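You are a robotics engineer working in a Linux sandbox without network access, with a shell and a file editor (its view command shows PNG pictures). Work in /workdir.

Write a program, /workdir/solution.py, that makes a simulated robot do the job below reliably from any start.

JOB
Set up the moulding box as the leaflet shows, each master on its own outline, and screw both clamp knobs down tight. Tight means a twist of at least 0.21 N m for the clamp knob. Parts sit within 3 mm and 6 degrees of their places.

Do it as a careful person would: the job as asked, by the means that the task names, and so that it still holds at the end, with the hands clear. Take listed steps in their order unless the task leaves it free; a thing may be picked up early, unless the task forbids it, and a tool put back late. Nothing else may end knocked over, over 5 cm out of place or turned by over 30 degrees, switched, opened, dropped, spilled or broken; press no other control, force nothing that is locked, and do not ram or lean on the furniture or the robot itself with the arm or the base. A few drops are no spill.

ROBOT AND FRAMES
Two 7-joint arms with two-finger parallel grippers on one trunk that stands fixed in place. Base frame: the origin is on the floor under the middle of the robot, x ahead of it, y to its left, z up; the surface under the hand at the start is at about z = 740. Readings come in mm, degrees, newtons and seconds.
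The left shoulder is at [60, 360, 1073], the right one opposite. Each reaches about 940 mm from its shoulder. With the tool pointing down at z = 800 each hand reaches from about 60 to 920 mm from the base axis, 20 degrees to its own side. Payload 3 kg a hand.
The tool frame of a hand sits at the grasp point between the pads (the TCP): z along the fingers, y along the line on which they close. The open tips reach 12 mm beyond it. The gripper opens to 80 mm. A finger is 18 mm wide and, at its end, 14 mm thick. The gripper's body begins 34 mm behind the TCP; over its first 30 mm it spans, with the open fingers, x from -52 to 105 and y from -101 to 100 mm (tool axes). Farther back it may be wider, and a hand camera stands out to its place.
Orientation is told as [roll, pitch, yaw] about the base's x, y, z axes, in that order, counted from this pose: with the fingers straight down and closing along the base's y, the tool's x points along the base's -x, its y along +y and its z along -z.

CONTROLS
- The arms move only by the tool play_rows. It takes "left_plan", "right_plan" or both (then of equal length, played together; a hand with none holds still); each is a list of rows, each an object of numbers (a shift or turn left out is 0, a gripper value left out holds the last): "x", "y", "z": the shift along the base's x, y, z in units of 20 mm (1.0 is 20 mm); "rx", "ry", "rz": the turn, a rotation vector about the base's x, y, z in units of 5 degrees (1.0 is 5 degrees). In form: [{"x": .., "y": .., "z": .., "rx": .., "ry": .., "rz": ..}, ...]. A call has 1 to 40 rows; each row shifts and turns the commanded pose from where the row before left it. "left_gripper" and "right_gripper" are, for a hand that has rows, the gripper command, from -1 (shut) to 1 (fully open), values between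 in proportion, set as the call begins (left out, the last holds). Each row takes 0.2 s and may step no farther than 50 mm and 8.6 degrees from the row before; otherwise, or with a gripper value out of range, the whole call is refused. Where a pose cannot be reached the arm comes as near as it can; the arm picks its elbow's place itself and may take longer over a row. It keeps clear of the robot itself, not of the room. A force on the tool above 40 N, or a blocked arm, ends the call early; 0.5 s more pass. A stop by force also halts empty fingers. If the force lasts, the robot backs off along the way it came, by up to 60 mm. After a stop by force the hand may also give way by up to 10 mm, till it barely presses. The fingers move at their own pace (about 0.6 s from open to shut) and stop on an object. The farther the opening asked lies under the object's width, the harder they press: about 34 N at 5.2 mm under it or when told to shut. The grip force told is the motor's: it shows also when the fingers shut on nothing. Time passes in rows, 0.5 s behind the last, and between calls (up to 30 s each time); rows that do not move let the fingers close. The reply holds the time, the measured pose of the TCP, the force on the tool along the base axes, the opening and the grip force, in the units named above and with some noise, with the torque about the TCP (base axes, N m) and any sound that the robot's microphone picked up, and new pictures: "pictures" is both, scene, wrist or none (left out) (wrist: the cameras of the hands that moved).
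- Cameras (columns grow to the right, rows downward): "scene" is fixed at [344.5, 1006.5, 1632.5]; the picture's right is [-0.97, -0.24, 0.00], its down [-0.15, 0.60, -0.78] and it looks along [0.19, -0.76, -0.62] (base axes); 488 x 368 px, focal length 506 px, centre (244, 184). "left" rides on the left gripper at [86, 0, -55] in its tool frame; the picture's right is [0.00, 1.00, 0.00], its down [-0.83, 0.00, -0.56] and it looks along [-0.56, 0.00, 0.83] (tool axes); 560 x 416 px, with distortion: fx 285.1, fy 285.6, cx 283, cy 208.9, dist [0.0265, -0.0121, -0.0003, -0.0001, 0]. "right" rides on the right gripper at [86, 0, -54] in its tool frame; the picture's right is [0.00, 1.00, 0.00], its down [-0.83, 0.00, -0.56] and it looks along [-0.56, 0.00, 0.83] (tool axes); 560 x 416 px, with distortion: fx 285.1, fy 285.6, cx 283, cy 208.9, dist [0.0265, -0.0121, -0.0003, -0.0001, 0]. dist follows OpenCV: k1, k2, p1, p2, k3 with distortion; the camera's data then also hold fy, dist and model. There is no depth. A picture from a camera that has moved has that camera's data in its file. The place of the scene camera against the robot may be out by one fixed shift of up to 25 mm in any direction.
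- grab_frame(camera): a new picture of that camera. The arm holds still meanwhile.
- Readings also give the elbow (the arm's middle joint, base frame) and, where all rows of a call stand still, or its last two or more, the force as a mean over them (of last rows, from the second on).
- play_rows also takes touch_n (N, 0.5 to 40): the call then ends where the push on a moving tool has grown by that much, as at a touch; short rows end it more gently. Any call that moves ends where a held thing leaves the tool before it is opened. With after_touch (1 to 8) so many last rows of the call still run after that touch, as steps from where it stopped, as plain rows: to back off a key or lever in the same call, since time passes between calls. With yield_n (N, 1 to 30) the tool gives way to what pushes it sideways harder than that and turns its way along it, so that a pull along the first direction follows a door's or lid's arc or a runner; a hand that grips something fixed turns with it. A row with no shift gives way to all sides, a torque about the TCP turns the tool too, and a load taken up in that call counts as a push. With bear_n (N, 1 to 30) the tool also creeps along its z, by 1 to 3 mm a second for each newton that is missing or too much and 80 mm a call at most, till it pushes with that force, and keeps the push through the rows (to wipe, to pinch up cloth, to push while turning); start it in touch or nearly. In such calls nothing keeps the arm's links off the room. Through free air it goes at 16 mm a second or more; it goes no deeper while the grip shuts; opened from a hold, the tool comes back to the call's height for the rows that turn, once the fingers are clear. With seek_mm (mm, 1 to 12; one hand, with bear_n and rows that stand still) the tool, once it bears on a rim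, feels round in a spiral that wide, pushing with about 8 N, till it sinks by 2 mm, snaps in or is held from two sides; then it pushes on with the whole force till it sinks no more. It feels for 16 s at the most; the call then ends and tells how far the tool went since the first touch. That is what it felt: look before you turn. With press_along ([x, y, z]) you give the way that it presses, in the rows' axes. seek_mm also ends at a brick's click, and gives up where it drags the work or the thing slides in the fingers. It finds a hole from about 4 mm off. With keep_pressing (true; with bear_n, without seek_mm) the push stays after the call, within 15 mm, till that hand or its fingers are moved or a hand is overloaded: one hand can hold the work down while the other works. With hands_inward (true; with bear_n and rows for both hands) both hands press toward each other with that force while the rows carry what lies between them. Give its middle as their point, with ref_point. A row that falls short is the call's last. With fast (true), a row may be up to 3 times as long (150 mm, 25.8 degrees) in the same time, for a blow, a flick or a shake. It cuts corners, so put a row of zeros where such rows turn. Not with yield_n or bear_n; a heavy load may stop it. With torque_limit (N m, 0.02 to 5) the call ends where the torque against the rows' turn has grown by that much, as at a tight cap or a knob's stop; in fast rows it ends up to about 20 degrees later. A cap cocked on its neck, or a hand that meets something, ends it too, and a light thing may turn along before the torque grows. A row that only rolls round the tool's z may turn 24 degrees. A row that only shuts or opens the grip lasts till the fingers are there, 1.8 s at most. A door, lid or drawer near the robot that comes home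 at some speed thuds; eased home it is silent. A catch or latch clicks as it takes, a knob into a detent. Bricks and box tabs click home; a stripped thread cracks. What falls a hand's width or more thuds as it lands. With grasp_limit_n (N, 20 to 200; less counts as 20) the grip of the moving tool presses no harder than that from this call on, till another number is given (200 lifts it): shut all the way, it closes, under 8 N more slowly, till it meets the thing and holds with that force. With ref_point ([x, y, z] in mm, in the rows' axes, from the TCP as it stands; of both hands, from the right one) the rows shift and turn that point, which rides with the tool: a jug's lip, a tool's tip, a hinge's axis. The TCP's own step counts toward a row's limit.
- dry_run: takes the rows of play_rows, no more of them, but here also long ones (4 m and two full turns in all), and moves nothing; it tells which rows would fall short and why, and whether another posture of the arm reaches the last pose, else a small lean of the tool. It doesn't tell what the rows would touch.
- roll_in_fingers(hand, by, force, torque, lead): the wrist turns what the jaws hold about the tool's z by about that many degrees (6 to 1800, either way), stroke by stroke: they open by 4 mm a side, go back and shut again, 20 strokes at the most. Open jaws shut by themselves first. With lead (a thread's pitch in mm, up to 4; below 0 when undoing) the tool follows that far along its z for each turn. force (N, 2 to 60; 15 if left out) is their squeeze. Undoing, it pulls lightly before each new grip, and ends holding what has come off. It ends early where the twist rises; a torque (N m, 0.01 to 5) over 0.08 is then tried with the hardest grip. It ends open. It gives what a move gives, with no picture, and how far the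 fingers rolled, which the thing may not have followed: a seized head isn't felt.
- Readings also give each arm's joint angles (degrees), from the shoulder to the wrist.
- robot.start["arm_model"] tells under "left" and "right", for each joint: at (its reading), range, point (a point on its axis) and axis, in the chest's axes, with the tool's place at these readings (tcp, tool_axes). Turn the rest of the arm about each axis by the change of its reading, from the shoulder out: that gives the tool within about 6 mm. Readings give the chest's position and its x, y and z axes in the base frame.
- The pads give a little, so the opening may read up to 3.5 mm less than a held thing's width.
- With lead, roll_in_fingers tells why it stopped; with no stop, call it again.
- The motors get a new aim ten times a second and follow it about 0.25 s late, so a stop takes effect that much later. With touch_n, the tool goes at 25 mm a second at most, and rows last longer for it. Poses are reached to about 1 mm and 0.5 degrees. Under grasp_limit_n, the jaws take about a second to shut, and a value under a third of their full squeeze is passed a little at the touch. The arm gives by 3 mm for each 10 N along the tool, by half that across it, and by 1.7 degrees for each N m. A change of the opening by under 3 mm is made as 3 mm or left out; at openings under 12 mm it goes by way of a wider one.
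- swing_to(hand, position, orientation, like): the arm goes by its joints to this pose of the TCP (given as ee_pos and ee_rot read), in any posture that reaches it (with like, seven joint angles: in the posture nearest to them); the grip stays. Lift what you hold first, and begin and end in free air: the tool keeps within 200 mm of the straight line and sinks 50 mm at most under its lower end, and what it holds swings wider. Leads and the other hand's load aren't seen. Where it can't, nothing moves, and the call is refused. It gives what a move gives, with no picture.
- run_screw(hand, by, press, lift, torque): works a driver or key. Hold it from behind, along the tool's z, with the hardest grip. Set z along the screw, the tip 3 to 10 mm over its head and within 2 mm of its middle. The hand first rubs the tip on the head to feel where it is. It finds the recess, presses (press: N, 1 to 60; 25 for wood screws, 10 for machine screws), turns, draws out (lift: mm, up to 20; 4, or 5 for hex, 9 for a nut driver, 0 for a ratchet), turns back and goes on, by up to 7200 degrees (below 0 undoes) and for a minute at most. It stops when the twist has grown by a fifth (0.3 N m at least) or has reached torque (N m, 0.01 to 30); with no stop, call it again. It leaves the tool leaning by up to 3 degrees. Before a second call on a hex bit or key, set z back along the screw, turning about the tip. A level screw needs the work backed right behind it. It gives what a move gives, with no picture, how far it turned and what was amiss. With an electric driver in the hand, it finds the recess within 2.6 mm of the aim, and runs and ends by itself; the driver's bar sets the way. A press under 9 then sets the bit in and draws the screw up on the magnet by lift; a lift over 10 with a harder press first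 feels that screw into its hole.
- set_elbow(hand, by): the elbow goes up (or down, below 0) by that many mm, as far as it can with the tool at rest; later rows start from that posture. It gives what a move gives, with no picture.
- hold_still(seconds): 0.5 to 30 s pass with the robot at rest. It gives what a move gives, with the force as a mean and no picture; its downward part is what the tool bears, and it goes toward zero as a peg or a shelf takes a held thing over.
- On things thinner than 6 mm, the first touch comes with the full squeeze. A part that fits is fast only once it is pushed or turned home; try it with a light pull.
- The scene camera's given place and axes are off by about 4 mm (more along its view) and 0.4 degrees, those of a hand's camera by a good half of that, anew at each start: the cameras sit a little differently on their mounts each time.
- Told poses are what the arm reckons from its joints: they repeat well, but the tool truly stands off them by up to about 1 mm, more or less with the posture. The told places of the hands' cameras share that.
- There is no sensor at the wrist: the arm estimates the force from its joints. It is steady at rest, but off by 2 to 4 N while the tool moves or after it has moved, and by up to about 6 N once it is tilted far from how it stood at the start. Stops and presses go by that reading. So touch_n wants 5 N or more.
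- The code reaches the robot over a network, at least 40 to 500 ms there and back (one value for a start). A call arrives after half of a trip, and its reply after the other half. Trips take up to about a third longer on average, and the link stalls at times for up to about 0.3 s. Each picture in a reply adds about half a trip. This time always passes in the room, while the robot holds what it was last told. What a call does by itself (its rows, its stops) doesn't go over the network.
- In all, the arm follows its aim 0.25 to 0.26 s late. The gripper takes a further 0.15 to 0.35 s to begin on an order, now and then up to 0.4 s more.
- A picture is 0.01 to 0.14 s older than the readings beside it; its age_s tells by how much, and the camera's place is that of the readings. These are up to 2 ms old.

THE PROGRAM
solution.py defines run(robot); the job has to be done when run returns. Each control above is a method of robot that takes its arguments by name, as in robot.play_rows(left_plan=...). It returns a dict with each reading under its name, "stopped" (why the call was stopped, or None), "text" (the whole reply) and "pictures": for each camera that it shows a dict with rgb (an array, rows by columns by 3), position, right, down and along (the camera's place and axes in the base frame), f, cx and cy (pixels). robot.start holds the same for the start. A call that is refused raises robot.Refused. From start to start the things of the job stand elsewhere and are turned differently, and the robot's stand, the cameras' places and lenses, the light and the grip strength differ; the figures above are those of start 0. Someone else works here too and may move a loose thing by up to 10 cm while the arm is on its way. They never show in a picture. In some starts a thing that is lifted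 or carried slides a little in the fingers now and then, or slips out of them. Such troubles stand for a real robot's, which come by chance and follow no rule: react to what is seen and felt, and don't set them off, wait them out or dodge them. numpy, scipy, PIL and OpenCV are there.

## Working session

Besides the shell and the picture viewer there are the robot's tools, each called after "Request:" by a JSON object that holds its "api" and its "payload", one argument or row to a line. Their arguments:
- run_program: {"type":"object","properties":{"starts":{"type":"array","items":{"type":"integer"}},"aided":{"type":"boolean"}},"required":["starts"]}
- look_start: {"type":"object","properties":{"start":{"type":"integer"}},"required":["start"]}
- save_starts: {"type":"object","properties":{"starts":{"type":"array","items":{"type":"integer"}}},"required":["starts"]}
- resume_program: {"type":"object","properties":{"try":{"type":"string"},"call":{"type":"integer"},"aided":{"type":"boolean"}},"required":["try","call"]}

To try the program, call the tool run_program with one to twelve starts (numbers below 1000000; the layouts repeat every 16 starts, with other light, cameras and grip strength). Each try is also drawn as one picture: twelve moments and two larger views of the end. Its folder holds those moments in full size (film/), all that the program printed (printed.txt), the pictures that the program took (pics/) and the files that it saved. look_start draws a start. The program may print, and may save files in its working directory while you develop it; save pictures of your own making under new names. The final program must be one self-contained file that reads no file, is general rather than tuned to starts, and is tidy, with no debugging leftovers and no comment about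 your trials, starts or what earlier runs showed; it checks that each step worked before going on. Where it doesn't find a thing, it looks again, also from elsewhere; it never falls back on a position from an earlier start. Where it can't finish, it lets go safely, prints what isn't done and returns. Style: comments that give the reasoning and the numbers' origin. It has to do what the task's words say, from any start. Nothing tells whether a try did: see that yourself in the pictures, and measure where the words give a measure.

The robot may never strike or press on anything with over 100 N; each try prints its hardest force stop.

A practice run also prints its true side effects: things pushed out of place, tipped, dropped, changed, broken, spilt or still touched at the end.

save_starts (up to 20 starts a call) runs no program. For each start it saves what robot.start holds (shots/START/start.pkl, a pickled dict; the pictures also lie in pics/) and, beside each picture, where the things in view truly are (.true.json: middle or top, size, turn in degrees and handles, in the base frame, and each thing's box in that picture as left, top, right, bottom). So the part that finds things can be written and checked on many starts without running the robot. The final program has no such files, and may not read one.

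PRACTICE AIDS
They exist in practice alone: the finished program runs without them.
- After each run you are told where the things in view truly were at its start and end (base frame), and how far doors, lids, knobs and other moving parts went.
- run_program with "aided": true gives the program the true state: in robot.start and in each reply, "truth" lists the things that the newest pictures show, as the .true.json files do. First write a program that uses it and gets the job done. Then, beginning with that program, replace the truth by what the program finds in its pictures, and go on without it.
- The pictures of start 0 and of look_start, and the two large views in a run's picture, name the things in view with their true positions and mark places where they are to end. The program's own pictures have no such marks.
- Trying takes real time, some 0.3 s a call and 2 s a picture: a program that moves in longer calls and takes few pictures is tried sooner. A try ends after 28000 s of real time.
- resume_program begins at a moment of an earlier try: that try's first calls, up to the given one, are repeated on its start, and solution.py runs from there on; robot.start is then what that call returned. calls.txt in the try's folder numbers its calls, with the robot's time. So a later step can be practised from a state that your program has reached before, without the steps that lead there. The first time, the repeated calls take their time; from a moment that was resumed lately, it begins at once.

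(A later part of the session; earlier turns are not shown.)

```bash
cd /workdir; cat build.sh; wc -l src/*.py dev/*.py; cat src/a_geometry.py src/b_kit.py
```

```text
#!/bin/sh
cd /workdir; python3 - "$@" <<'P'
import glob,sys
files=sorted(glob.glob('src/[a-x]_*.py'))+(sys.argv[1:] or glob.glob('src/z_*.py'))
open('solution.py','w').write('\n\n\n'.join(open(f).read().strip('\n') for f in files)+'\n')
P
  131 src/a_geometry.py
  120 src/b_kit.py
  289 src/c_vision.py
  133 src/d_arm.py
  165 src/e_planning.py
  250 src/f_job.py
    2 src/z_main.py
   32 dev/cam.py
   36 dev/kin.py
   28 dev/lib0.py
   14 dev/list.py
    8 dev/sheet.py
   24 dev/t1.py
   11 dev/t2.py
   11 dev/t3.py
   30 dev/t4.py
   46 dev/t5.py
   21 dev/t6.py
   22 dev/t7.py
    9 dev/t8.py
   24 dev/tail.py
   33 dev/v.py
 1439 total
"""Set up the moulding box.

Lengths are in mm, angles in degrees, poses are 4 x 4 matrices.
"""
import itertools
from collections import namedtuple

import cv2
import numpy as np
from scipy.ndimage import maximum_filter
from scipy.spatial.transform import Rotation

# ---------------------------------------------------------------- geometry

TABLE = 740.0  # height of the table top, as the task gives it


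def shift(x=0.0, y=0.0, z=0.0):
    pose = np.eye(4)
    pose[:3, 3] = x, y, z
    return pose


def spin(vector):
    """The turn by a rotation vector in degrees."""
    pose = np.eye(4)
    pose[:3, :3] = cv2.Rodrigues(np.radians(np.asarray(vector, float)))[0]
    return pose


def turn(x=0.0, y=0.0, z=0.0):
    """The turn about the fixed x, y and z axes, in that order."""
    return spin((0, 0, z)) @ spin((0, y, 0)) @ spin((x, 0, 0))


def nudge(six):
    """A small motion from three shifts and a rotation vector."""
    return shift(*six[:3]) @ spin(six[3:])


def turn_between(a, b):
    """The rotation vector, in base axes, that takes pose a to pose b."""
    return np.degrees(Rotation.from_matrix(b[:3, :3] @ a[:3, :3].T).as_rotvec())


def invert(pose):
    return np.linalg.inv(pose)


def moved(pose, points):
    return np.asarray(points, float) @ pose[:3, :3].T + pose[:3, 3]


def heading(pose):
    return np.degrees(np.arctan2(pose[1, 0], pose[0, 0]))


def wrap(angle, period=360.0):
    return (angle + period / 2) % period - period / 2


def length(vector):
    return float(np.linalg.norm(vector))


def ramp(value, low, high):
    """0 at low, 1 at high, linear in between."""
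    return np.clip((value - low) / (high - low), 0, 1)


def rectangle(x0, x1, y0, y1):
    return np.array([[x0, y0], [x1, y0], [x1, y1], [x0, y1]], float)


def circle(radius, x=0.0, lobes=0.0, corners=16):
    """A round outline about (x, 0), with six lobes of the given height."""
    angle = np.linspace(0, 2 * np.pi, corners, endpoint=False)
    radius = radius + lobes * np.cos(6 * angle)
    return np.c_[x + radius * np.cos(angle), radius * np.sin(angle)]


def inset(outline, by):
    """The anticlockwise outline drawn inward by so much."""
    side = np.roll(outline, -1, 0) - outline
    side /= np.linalg.norm(side, axis=1)[:, None]
    after = side[:, ::-1] * (-1, 1)
    before = np.roll(after, 1, 0)
    return outline + by * (after + before) / (1 + (after * before).sum(1))[:, None]


def loft(outline, *levels, pose=np.eye(4)):
    """A solid as a stack of rings: the outline at each (height, inset)."""
    rings = [np.c_[inset(outline, by), np.full(len(outline), z)] for z, by in levels]
    return moved(pose, rings)


def prism(outline, bottom, top):
    return loft(outline, (bottom, 0), (top, 0))


def along_lines(starts, ends, spacing):
    """Evenly spread points on line segments, and the step vector at each."""
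    points, steps = [], []
    for start, end in zip(starts, ends):
        count = max(1, round(length(end - start) / spacing))
        step = (end - start) / count
        points.append(start + np.outer(np.arange(count) + 0.5, step))
        steps.append(np.tile(step, (count, 1)))
    return np.vstack(points), np.vstack(steps)


def edge_points(solids, spacing):
    """Points and steps along all edges of some solids."""
    starts, ends = [], []
    for rings in solids:
        starts += [rings.reshape(-1, 3), rings[:-1].reshape(-1, 3)]
        ends += [np.roll(rings, -1, 1).reshape(-1, 3), rings[1:].reshape(-1, 3)]
    return along_lines(np.vstack(starts), np.vstack(ends), spacing)


def skin_points(rings, spacing=6.0):
    """Points all over a solid, too close together for a finger to pass between."""
    points = [edge_points([rings], spacing / 2)[0]]
    for ring in (rings[0], rings[-1]):
        middle = ring.mean(0)
        axes = np.linalg.svd(ring - middle)[2][:2]
        flat = ((ring - middle) @ axes.T).astype(np.float32)
        grid = itertools.product(*map(np.arange, flat.min(0), flat.max(0), (spacing,) * 2))
        points += [middle + np.array(spot) @ axes for spot in grid
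                   if cv2.pointPolygonTest(flat, tuple(map(float, spot)), False) > 0]
    return np.vstack(points)
# ---------------------------------------------------------------- the kit
# All sizes were measured in rectified close-up pictures of the kit. Each
# shape stands upright in its own frame, with the origin under its middle.


def traced(text):
    return np.array([pair.split(",") for pair in text.split()], float)


# The outlines painted on the board, each about its key. A master is 0.5 mm
# smaller all round than its outline.
OUTLINES = {
    "frog": traced("""
        22.5,0.1 21.5,3.0 15.4,8.6 12.5,14.6 10.5,16.7 8.6,17.5 6.1,17.9
        3.2,16.7 0.3,14.9 -2.2,14.8 -6.5,17.0 -9.2,17.2 -11.5,16.5 -13.0,15.1
        -13.8,13.5 -14.9,8.7 -16.4,6.8 -20.1,3.9 -21.3,2.5 -22.5,-0.3
        -22.6,-3.8 -20.9,-7.8 -18.9,-10.1 -16.3,-12.2 -13.2,-13.7 -8.4,-15.1
        -3.0,-15.7 0.3,-15.7 6.4,-15.1 12.6,-13.4 17.8,-10.7 20.2,-8.6
        22.0,-5.8 22.7,-2.8"""),
    "heart": traced("""
        17.5,14.6 12.9,15.5 8.6,15.2 5.1,13.9 1.5,11.2 -0.3,10.8 -5.4,13.8
        -7.9,14.4 -11.4,14.7 -15.0,14.0 -17.1,13.1 -19.6,11.4 -21.0,10.0
        -22.7,6.4 -23.1,3.5 -22.1,-0.7 -19.3,-5.0 -13.4,-10.8 -1.4,-20.5
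        0.1,-21.1 1.9,-20.5 14.2,-9.9 17.7,-6.1 20.4,-2.2 22.3,3.5 22.0,8.9
        20.3,12.1"""),
    "butterfly": traced("""
        -20.8,11.5 -21.9,9.0 -22.1,7.0 -20.7,2.9 -18.3,-0.1 -12.2,-3.0
        -12.0,-4.4 -15.6,-7.0 -16.9,-9.5 -17.0,-12.6 -15.7,-14.9 -13.2,-16.6
        -10.6,-17.1 -8.0,-16.4 -5.8,-15.2 -3.1,-12.8 -0.9,-11.9 2.2,-12.1
        7.0,-14.6 10.2,-15.5 12.8,-15.1 14.6,-14.1 16.4,-11.7 16.6,-9.1
        15.6,-7.0 12.2,-5.1 12.2,-3.9 17.0,-2.2 19.3,-0.4 21.9,3.1 23.0,6.9
        22.5,9.1 21.3,11.2 19.6,12.6 17.0,13.5 14.0,13.4 8.2,11.7 4.5,13.0
        1.8,9.9 0.1,9.2 -1.9,9.6 -4.2,13.1 -8.1,12.0 -12.4,13.7 -15.0,14.3
        -18.1,13.7"""),
}
KEY_X = {"frog": -54.7, "heart": 0.0, "butterfly": 54.7}
BOARD_TOP = 18.0
GROOVE_FLOOR = 12.0
LONG_GROOVE_Y = 39.3
END_GROOVE_X = 88.6
WALL_HEIGHT = 44.0
STUD_X, STUD_TOP = 118.4, 84.0
HEEL_X, HEEL_TOP = 140.4, 56.0
STRAP_HOLE_X = 2.0  # the strap's hole for the stud; its nose points to -x


class Shape:
    """The model of one kind of thing."""

    def __init__(self, name, colour, solids, symmetry=360, paint=(), spacing=0.8):
        self.name, self.colour, self.solids = name, colour, solids
        self.symmetry = symmetry  # the turn about z after which it looks the same
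        self.corners = np.vstack([rings.reshape(-1, 3) for rings in solids])
        self.middle = (self.corners.min(0) + self.corners.max(0)) / 2
        self.radius = np.linalg.norm(self.corners - self.middle, axis=1).max()
        self.edges = edge_points(solids, spacing)
        self.skin = np.vstack([skin_points(rings) for rings in solids])
        self.paint = paint and along_lines(
            np.vstack(paint), np.vstack([np.roll(ring, -1, 0) for ring in paint]), 0.8)


def master(name, *levels):
    return Shape(name + " master", "ochre", [loft(inset(OUTLINES[name], 0.5), *levels)])


def wall(name, colour, half, notch_x, notch_up):
    """A wall 10 thick with two half-lap notches, 12 wide, eased at the mouth."""
    profile = [(-half, 0), (half, 0), (half, WALL_HEIGHT)]
    for x in (notch_x, -notch_x):
        profile += [(x + 7.5, WALL_HEIGHT), (x + 6, WALL_HEIGHT - 2), (x + 6, 21.5),
                    (x - 6, 21.5), (x - 6, WALL_HEIGHT - 2), (x - 7.5, WALL_HEIGHT)]
    profile = np.array(profile + [(-half, WALL_HEIGHT)], float)
    stand = turn(x=90) if notch_up else shift(z=WALL_HEIGHT) @ turn(x=-90)
    return Shape(name, colour, [loft(profile, (-5, 0), (5, 0), pose=stand)], 180)


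def board():
    """The plate with its rounded corners, and the white outlines on it."""
    quarter = circle(6, corners=16)[:5]
    plate = np.vstack([quarter + (154, 64), quarter[::-1] * (-1, 1) + (-154, 64),
                       -quarter - (154, 64), quarter[::-1] * (1, -1) + (154, -64)])
    paint = [prism(OUTLINES[name] + (x, 0), 0, BOARD_TOP)[1] for name, x in KEY_X.items()]
    solid = loft(plate, (0, 0), (BOARD_TOP - 1, 0), (BOARD_TOP, 1))
    return Shape("board", "slate", [solid], paint=paint, spacing=2)


FROG = master("frog", (0, 0), (16, 0), (17.5, 1))
HEART = master("heart", (0, 0), (16.5, 0))
BUTTERFLY = master("butterfly", (0, 0), (14, 0), (16, 1))
LONG_WALL = wall("long wall", "white", 105, END_GROOVE_X, True)
END_WALL = wall("end wall", "blue", 55, LONG_GROOVE_Y, False)
STRAP = Shape("clamp strap", "red", [loft(
    traced("34,-13 34,13 -18,13 -34,8 -34,-8 -18,-13"), (0, 0), (9.3, 0), (10, 0.7))])
KNOB = Shape("clamp knob", "black", [
    loft(circle(15, lobes=1, corners=48), (5, 0), (16, 0), (17, 1)),
    prism(circle(9), 0, 5)], 60)
BOARD = board()
POSTS = Shape("posts", None, [
    prism(circle(radius, side * x), BOARD_TOP, top) for side in (-1, 1)
    for radius, x, top in ((4, STUD_X, STUD_TOP), (8, HEEL_X, HEEL_TOP),
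                           (3, HEEL_X, HEEL_TOP + 9))], spacing=4)
# An A3 sheet that leans back by 27 degrees; the origin is on its lower edge.
LEAFLET = Shape("leaflet", "paper", [loft(
    rectangle(-210, 210, 0, 297), (-2, 0), (0, 0), pose=turn(x=63))], spacing=3)
MASTERS = (FROG, HEART, BUTTERFLY)


class Thing:
    """A shape at a pose in the base frame."""

    def __init__(self, shape, pose):
        self.shape, self.pose = shape, pose

    @property
    def middle(self):
        return moved(self.pose, self.shape.middle)

    @property
    def solids(self):
        return [moved(self.pose, rings) for rings in self.shape.solids]
```

```bash
cd /workdir; cat src/c_vision.py src/d_arm.py
```

```text
# ---------------------------------------------------------------- seeing

Fit = namedtuple("Fit", "pose score seen")
ON_A_FLAT = (20, 20, 0.01, 0.01, 0.01, 20)  # free to slide and to turn about z


def finger_solids(opening):
    """The two fingers in the tool frame, a little larger than they are."""
    side = traced("0,-7.5 10,-24 10,-34 27,-34 27,-24 15,-7 15,12.5 0,12.5")
    return [np.array([np.c_[np.full(len(side), x), sign * (side[:, 0] + opening / 2),
                            side[:, 1]] for x in (-10.5, 10.5)]) for sign in (-1, 1)]


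def sample(image, pixels):
    pixels = pixels.astype(np.float32)
    return cv2.remap(image, pixels[..., 0], pixels[..., 1], cv2.INTER_LINEAR)


def fill_solids(mask, projected, scale=1, corner=0):
    """Draw the silhouettes of solids, given as rings of pixels, into a mask."""
    for rings in projected:
        rings = np.clip((rings - corner) * scale * 16, -1e6, 1e6).round().astype(np.int32)
        for ring in rings:
            cv2.fillPoly(mask, [ring], 1, shift=4)
        beside = np.roll(rings, -1, 1)
        sides = np.stack([rings[:-1], beside[:-1], beside[1:], rings[1:]], 2)
        for side in sides.reshape(-1, 4, 2):
            cv2.fillConvexPoly(mask, side, 1, shift=4)
    return mask


def colour_maps(image):
    """For each colour of the kit: how much each pixel is like it, from 0 to 1.

    Logarithms of colour ratios do not change with the shade, and taking them
    against the table's wood removes the cast of the light and of the camera.
    """
    log = np.log(cv2.GaussianBlur(image, (0, 0), 0.6) + 4)
    red, yellow, light = log[..., 0] - log[..., 1], log[..., 1] - log[..., 2], log.mean(2)
    wood = (red > 0.08) & (red < 0.4) & (yellow > 0.22) & (yellow < 0.62)
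    if wood.mean() > 0.02:
        red, yellow, light = (v - np.median(v[wood]) for v in (red, yellow, light))
    else:  # no table in view: take the wood under neutral light
        red, yellow, light = red - 0.2, yellow - 0.4, light - 4.85
    # Wood, greys and ochre all lie on the line red = 0.45 * yellow.
    scarlet = ramp(red - 0.45 * yellow, 0.1, 0.45)
    blue = ramp(-red - yellow, 0.8, 1.1)
    ochre = ramp(yellow, 0.06, 0.28) * (1 - scarlet)
    pale = ramp(-yellow, 0.06, 0.3) * (1 - scarlet)
    grey = pale * (1 - blue)
    return {"red": scarlet, "blue": blue, "ochre": ochre, "paper": pale,
            "white": grey * ramp(light, -0.65, 0.1),
            "black": pale * ramp(-light, 0.05, 0.7),
            "slate": np.maximum(pale, np.maximum(ochre, scarlet)),
            "paint": ramp(light, -0.6, 0.7)}


class View:
    """One picture of a hand's camera, freed of distortion."""

    def __init__(self, picture, camera, tool, opening):
        self.camera, self.tool = camera, tool
        self.focal = np.array([picture["f"], picture.get("fy", picture["f"])])
        self.centre = np.array([picture["cx"], picture["cy"]])
        matrix = np.diag([*self.focal, 1.0])
        matrix[:2, 2] = self.centre
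        self.size = picture["rgb"].shape[:2]
        maps = cv2.initUndistortRectifyMap(
            matrix, np.array(picture.get("dist", np.zeros(5)), float), None, matrix,
            self.size[::-1], cv2.CV_32FC1)
        self.image = np.clip(cv2.remap(picture["rgb"].astype(np.float32), *maps,
                                       cv2.INTER_CUBIC, borderMode=cv2.BORDER_REPLICATE), 0, 255)
        self.colours = colour_maps(self.image)
        inside = np.ones(self.size, np.uint8)
        inside[2:-2, 2:-2] = 0
        self.blind = cv2.remap(inside, *maps, cv2.INTER_NEAREST, borderValue=1)
        self.blind |= self.mask([moved(tool, rings) for rings in finger_solids(opening)], 3)

    def pixels(self, points, camera=None):
        seen = moved(invert(self.camera if camera is None else camera), points)
        return seen[..., :2] / np.maximum(seen[..., 2:], 5) * self.focal + self.centre

    def mask(self, solids, margin=0):
        mask = fill_solids(np.zeros(self.size, np.uint8), map(self.pixels, solids))
        return cv2.dilate(mask, np.ones((2 * margin + 1,) * 2, np.uint8))

    def clear_of(self, things):
        """1 where neither the fingers nor these things are in the picture."""
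        solids = [rings for thing in things for rings in thing.solids]
        return (1 - (self.blind | self.mask(solids, 2))).astype(np.float32)


def contour(view, shape, pose):
    """The shape's edge points that lie on its silhouette, and their outward normals."""
    points, steps = shape.edges
    at = view.pixels(moved(pose, points))
    along = view.pixels(moved(pose, points + steps)) - at
    size = np.linalg.norm(along, axis=1) + 1e-9
    normal = along[:, ::-1] * (1, -1) / size[:, None]
    within = (at > 2).all(1) & (at < np.array(view.size[::-1]) - 3).all(1)
    if not within.any():
        return points[:0], normal[:0], size[:0]
    # Drawn four times finer, the silhouette tells an outer edge from one just inside it.
    corner = at[within].min(0) - 2
    width, height = ((at[within].max(0) + 2 - corner) * 4).astype(int) + 1
    mask = fill_solids(np.zeros((height, width), np.uint8),
                       [view.pixels(moved(pose, rings)) for rings in shape.solids], 4, corner)
    probes = (at[within] - corner + 0.4 * np.array([normal[within], -normal[within]])) * 4
    ahead, behind = mask[probes[..., 1].round().astype(int), probes[..., 0].round().astype(int)]
    sign = np.zeros(len(points))
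    sign[within] = behind.astype(float) - ahead
    return points[sign != 0], (normal * sign[:, None])[sign != 0], size[sign != 0]


def paint_contour(view, shape, pose):
    """The same for the outlines that are painted on the shape."""
    points, steps = shape.paint
    along = view.pixels(moved(pose, points + steps)) - view.pixels(moved(pose, points))
    size = np.linalg.norm(along, axis=1) + 1e-9
    return points, along[:, ::-1] * (-1, 1) / size[:, None], size


Matches = namedtuple("Matches", "points normals targets sizes strengths")


def match_edges(view, clear, shape, pose, reach):
    """Look across each visible edge of the model for the edge in the picture.

    The sharpest step within reach pixels wins, counted the more as the
    shape's own colour lies inside of it and another colour outside.
    """
    groups = [(*contour(view, shape, pose), shape.colour)]
    if shape.paint:
        groups.append((*paint_contour(view, shape, pose), "paint"))
    offsets = np.arange(-reach - 2, reach + 2.01, 0.5)
    found = [Matches(np.zeros((0, 3)), np.zeros((0, 2)), *np.zeros((3, 0)))]
    for points, normals, sizes, colour in groups:
        if len(points) == 0:
            continue
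        at = view.pixels(moved(pose, points))
        lines = at[:, None] + offsets[:, None] * normals[:, None]
        free = sample(clear, lines)
        rgb, like = sample(view.image, lines), sample(view.colours[colour], lines)
        step = np.linalg.norm(rgb[:, 6:-2] - rgb[:, 2:-6], axis=2)
        right_way = np.clip(like[:, :-8] - like[:, 8:], 0, 1)
        merit = step * (0.08 + right_way) * free[:, :-8] * free[:, 8:]
        merit *= np.exp(-0.5 * (offsets[4:-4] / reach) ** 2)
        rows, best = np.arange(len(at)), np.clip(merit.argmax(1), 1, step.shape[1] - 2)
        # The colour only picks the edge. Its place is the peak of the plain step.
        best += np.argmax([step[rows, best + i] for i in (-1, 0, 1)], 0) - 1
        best = np.clip(best, 1, step.shape[1] - 2)
        before, peak, after = (step[rows, best + i] for i in (-1, 0, 1))
        fraction = (before - after) / (2 * np.minimum(before - 2 * peak + after, -1e-3))
        offset = offsets[4:-4][best] + 0.5 * np.clip(fraction, -1, 1)
        strength = ramp(peak, 4, 20) * ramp(right_way[rows, best], -0.15, 0.35)
        middle = len(offsets) // 2
        keep = free[:, middle - 4:middle + 5].min(1) > 0.99
        found.append(Matches(*(values[keep] for values in (
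            points, normals, (at * normals).sum(1) + offset, sizes, strength))))
    return Matches(*map(np.concatenate, zip(*found)))


def misses(view, matches, pose, camera=None):
    """How many pixels each model edge lies off its match."""
    pixels = view.pixels(moved(pose, matches.points), camera)
    return (pixels * matches.normals).sum(1) - matches.targets


def align(views, clears, shape, arrange, spreads, reaches):
    """Robust least squares on the edges, for unknowns with the given prior spreads.

    arrange(unknowns, view) gives the shape's pose and the camera's.
    """
    spreads = np.array(spreads, float)
    unknowns = np.zeros(len(spreads))
    for reach in reaches:
        matched = []
        for view, clear in zip(views, clears):
            pose, camera = arrange(unknowns, view)
            as_seen = view.camera @ invert(camera) @ pose
            matched.append((view, match_edges(view, clear, shape, as_seen, reach)))

        def errors(values):
            return np.concatenate([misses(view, matches, *arrange(values, view))
                                   for view, matches in matched])

        # Edge errors are about half a pixel, and alike over some 12 pixels of contour.
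        trust = np.concatenate([m.strengths * m.sizes for _, m in matched]) / 12 / 0.5 ** 2
        first = errors(unknowns)
        slopes = np.array([errors(unknowns + 0.01 * unit) - first
                           for unit in np.eye(len(spreads))]).T / 0.01
        step = np.zeros(len(spreads))
        for scale in (1.0, 0.6, 0.4, 0.3):
            weight = trust / (1 + ((first + slopes @ step) / (scale * reach)) ** 2) ** 2
            step = -np.linalg.solve(
                slopes.T @ (slopes * weight[:, None]) + np.diag(spreads ** -2),
                slopes.T @ (weight * first) + unknowns / spreads ** 2)
        unknowns = unknowns + step
    return unknowns


def judge(views, clears, shape, pose):
    """How well the pictures bear out a pose, and how much of the contour they show."""
    agreed = shown = inside = area = seen = 0.0
    for view, clear in zip(views, clears):
        matches = match_edges(view, clear, shape, pose, 3)
        agreed += (matches.sizes * matches.strengths
                   * ramp(np.abs(misses(view, matches, pose)), 2.2, 0.8)).sum()
        shown += matches.sizes.sum()
        mask = view.mask(Thing(shape, pose).solids) * clear
        inside += (mask * view.colours[shape.colour]).sum()
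        area += mask.sum()
        hull = cv2.convexHull(view.pixels(moved(pose, shape.corners)).astype(np.float32))
        seen = max(seen, min(1.0, matches.sizes.sum() / (cv2.arcLength(hull, True) + 1)))
    score = agreed / (shown + 20) * ramp(inside / (area + 1), 0.2, 0.7)
    return Fit(pose, float(score), seen)


def fit(views, clears, shape, pose, spreads=ON_A_FLAT, axes=np.eye(4), reaches=(6, 4, 3, 2, 2)):
    """Refine a pose. The spreads say how far it may shift and turn in the given axes."""
    pivot = axes.copy()
    pivot[:3, 3] = moved(pose, shape.middle)
    rest = invert(pivot) @ pose
    unknowns = align(views, clears, shape,
                     lambda six, view: (pivot @ nudge(six) @ rest, view.camera), spreads, reaches)
    return judge(views, clears, shape, pivot @ nudge(unknowns) @ rest)


def footprint_peaks(views, clears, shape, rest, window, cell, count):
    """Rough poses for a shape that rests on a flat as in the pose `rest`.

    Only over its footprint has a thing its colour both when the picture is
    laid on the plane of its foot and when it is laid on that of its top. That
    map is correlated with the footprint, turned step by step.
    """
    solids = Thing(shape, rest).solids
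    bottom, top = solids[0][..., 2].min(), solids[0][..., 2].max()
    x0, x1, y0, y1 = window
    x, y = np.meshgrid(np.arange(x0, x1, cell), np.arange(y0, y1, cell))
    total, weight = np.zeros((2, *x.shape), np.float32)
    for view, clear in zip(views, clears):
        levels = [view.pixels(np.dstack([x, y, np.full(x.shape, z)]))
                  for z in (bottom + 1, (bottom + top) / 2, top - 1)]
        shown = np.min([sample(clear, at) for at in levels], 0)
        total += shown * np.min([sample(view.colours[shape.colour], at) for at in levels], 0)
        weight += shown
    evidence = total / np.maximum(weight, 0.5)
    half = int((shape.radius + 10) / cell) + 1
    period = shape.symmetry if rest[2, 2] > 0.9 else 360
    yaws = np.linspace(0, period, int(period / min(10, 280 / shape.radius)), endpoint=False)
    rim = cv2.getStructuringElement(cv2.MORPH_ELLIPSE, (2 * int(6 / cell) + 1,) * 2)
    scores = []
    for yaw in yaws:
        flat = [moved(turn(z=yaw), rings)[..., :2] / cell for rings in solids]
        foot = fill_solids(np.zeros((2 * half + 1,) * 2, np.uint8), flat, corner=-half)
        around = cv2.dilate(foot, rim) - foot
        kernel = (foot / foot.sum() - around / around.sum()).astype(np.float32)
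        scores.append(cv2.filter2D(evidence, -1, kernel, borderType=cv2.BORDER_CONSTANT))
    scores = np.array(scores)
    across = 2 * int(12 / cell) + 1
    highest = maximum_filter(scores, (3, across, across), mode=("wrap", "nearest", "nearest"))
    peaks = np.argwhere((scores == highest) & (scores > 0.2))
    peaks = peaks[np.argsort(-scores[tuple(peaks.T)])[:count]]
    return [shift(x[i, j], y[i, j]) @ turn(z=yaws[k]) @ rest for k, i, j in peaks]


def leaflet_guess(views):
    """The rough pose of the leaflet: paper above its lower edge and wood before it."""
    across = np.linspace(-200, 200, 9)
    on_sheet = moved(turn(x=63), [(x, up, 0) for x in across for up in (6, 25, 90)])
    on_wood = [(x, y, 0) for x in across for y in (-7, -18)]
    on_wood += [(side * x, y, 0) for side in (-1, 1) for x in (220, 240) for y in (-7, 0, 5)]
    x, y = np.meshgrid(np.arange(700, 1100, 5.0), np.arange(-400, 500, 10.0))
    feet = np.c_[x.ravel(), y.ravel(), np.full(x.size, TABLE)]
    best = (0.0, None)
    for yaw in range(-120, -59, 3):  # it faces the robot
        paper = []
        for points in (on_sheet, on_wood):
            total, weight = np.zeros((2, len(feet), len(points)), np.float32)
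            for view in views:
                at = view.pixels(feet[:, None] + moved(turn(z=yaw), points))
                shown = sample(view.clear_of([]), at)
                total += shown * sample(view.colours["paper"], at)
                weight += shown
            paper.append(((total + 0.05) / (weight + 0.1)).mean(1))
        score = paper[0] - paper[1]
        if score.max() > best[0]:
            best = (score.max(), shift(*feet[score.argmax()]) @ turn(z=yaw))
    return best[1]
# ---------------------------------------------------------------- the arms

DOWN = np.diag([-1.0, 1.0, -1.0, 1.0])  # the tool's axes at roll, pitch and yaw 0


class Trouble(Exception):
    """A step did not go as it should: look again and try again."""


def split_turn(pose):
    """A tool's orientation as a yaw, and a lean (rotation vector) that comes before it."""
    x, y, z, w = Rotation.from_matrix((pose @ DOWN)[:3, :3]).as_quat()
    yaw = np.degrees(2 * np.arctan2(z, w))
    return yaw, turn_between(DOWN, turn(z=-yaw) @ pose)


def tool_pose(position, yaw, lean=(0, 0, 0)):
    return shift(*position) @ turn(z=yaw) @ spin(lean) @ DOWN


def camera_pose(picture):
    left, _, right = np.linalg.svd(np.c_[picture["right"], picture["down"], picture["along"]])
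    pose = shift(*picture["position"])
    pose[:3, :3] = left @ right
    return pose


class Link:
    """The robot, with its newest readings."""

    def __init__(self, robot):
        self.robot, self.readings = robot, dict(robot.start)

    def call(self, control, **arguments):
        try:
            reply = getattr(self.robot, control)(**arguments)
        except self.robot.Refused as refusal:
            raise Trouble(f"{control} was refused: {refusal}") from refusal
        self.readings.update(reply)
        return reply


class Arm:
    """One arm with its gripper and its camera."""

    # From the arm model: upper arm and forearm span 719 mm when stretched, and
    # the wrist lies 207 mm behind the TCP and 88 mm off the tool's axis.
    SPAN, WRIST_BACK, WRIST_OUT = 719.0, 207.0, 88.0

    def __init__(self, link, hand):
        self.link, self.hand = link, hand
        self.side = 1 if hand == "left" else -1
        start = link.robot.start
        self.shoulder = np.add(start["arm_model"][hand]["point"][0], start["chest position"])
        self.aim = self.pose  # rows add to the commanded pose, not to the measured one
        self.mount = invert(self.pose) @ camera_pose(start["pictures"][hand])
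        self.fix = np.eye(4)  # the camera's true place against its told one
        self.load = None  # what the fingers hold, as a Thing in the tool frame

    def reading(self, name):
        return self.link.readings[f"{self.hand}_{name}"]

    @property
    def pose(self):
        return shift(*self.reading("ee_pos")) @ turn(*self.reading("ee_rot")) @ DOWN

    @property
    def opening(self):
        return self.reading("width")

    def view(self, picture=None):
        """A new picture, or the given one, as a View."""
        if picture is None:
            picture = self.link.call("grab_frame", camera=self.hand)["pictures"][self.hand]
        told = camera_pose(picture)
        return View(picture, told @ self.fix, told @ invert(self.mount), self.opening)

    def wrist(self, pose):
        hub = moved(pose, (0, 0, -self.WRIST_BACK))
        inward = self.shoulder - hub
        inward -= pose[:3, 2] * (inward @ pose[:3, 2])
        return hub + self.WRIST_OUT * inward / length(inward)

    def slack(self, pose):
        """How much farther the arm could stretch at this pose."""
        return self.SPAN - length(self.wrist(pose) - self.shoulder)

    def bearing(self, point):
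        """The direction from the shoulder to a point."""
        return np.degrees(np.arctan2(point[1] - self.shoulder[1], point[0] - self.shoulder[0]))

    def twist(self, pose):
        """The last joint's angle from the middle of its range, which is +-164 degrees."""
        return wrap(split_turn(pose)[0] - self.bearing(pose[:3, 3]) + 45 * self.side)

    def yaw(self, pose):
        """The tool's yaw, counted so that a change of it never passes the joint's stop."""
        return self.twist(pose) + self.bearing(pose[:3, 3]) - 45 * self.side

    def reaches(self, pose):
        return self.slack(pose) > 1 and abs(self.twist(pose)) < 150

    def line(self, start, goal, step):
        """Poses along the straight way, at most a step and 8 degrees apart."""
        ends = [np.r_[pose[:3, 3], self.yaw(pose), split_turn(pose)[1]] for pose in (start, goal)]
        change = ends[1] - ends[0]
        count = max(1, length(change[:3]) / step, (abs(change[3]) + length(change[4:])) / 8)
        return [tool_pose(at[:3], at[3], at[4:])
                for at in np.linspace(*ends, int(np.ceil(count)) + 1)[1:]]

    def play(self, rows, **options):
        return self.link.call("play_rows", **{f"{self.hand}_plan": rows}, **options)

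    def move(self, *corners, step=40, **options):
        """Go straight from corner to corner. Tells whether the last one was come to."""
        poses = [self.aim]
        for corner in corners:
            if len(poses) > 1:  # the arm lags: a row at rest keeps it from cutting the corner
                poses.append(poses[-1])
            poses += self.line(poses[-1], corner, step)
        rows = [dict(zip(("x", "y", "z", "rx", "ry", "rz"), map(float, np.r_[
            (b[:3, 3] - a[:3, 3]) / 20, turn_between(a, b) / 5])))
            for a, b in zip(poses, poses[1:])]
        stopped = any(self.play(rows[first:first + 40], **options)["stopped"]
                      for first in range(0, len(rows), 40))
        gap = max(length(self.pose[:3, 3] - poses[-1][:3, 3]),
                  length(turn_between(self.pose, poses[-1])))
        self.aim = self.pose if stopped or gap > 1.5 else poses[-1]
        return not stopped and gap < 4

    def grip(self, opening):
        """Open the fingers to so many mm; 0 shuts them with full force."""
        self.play([{}], **{f"{self.hand}_gripper": float(np.clip(opening / 40 - 1, -1, 1))})
```

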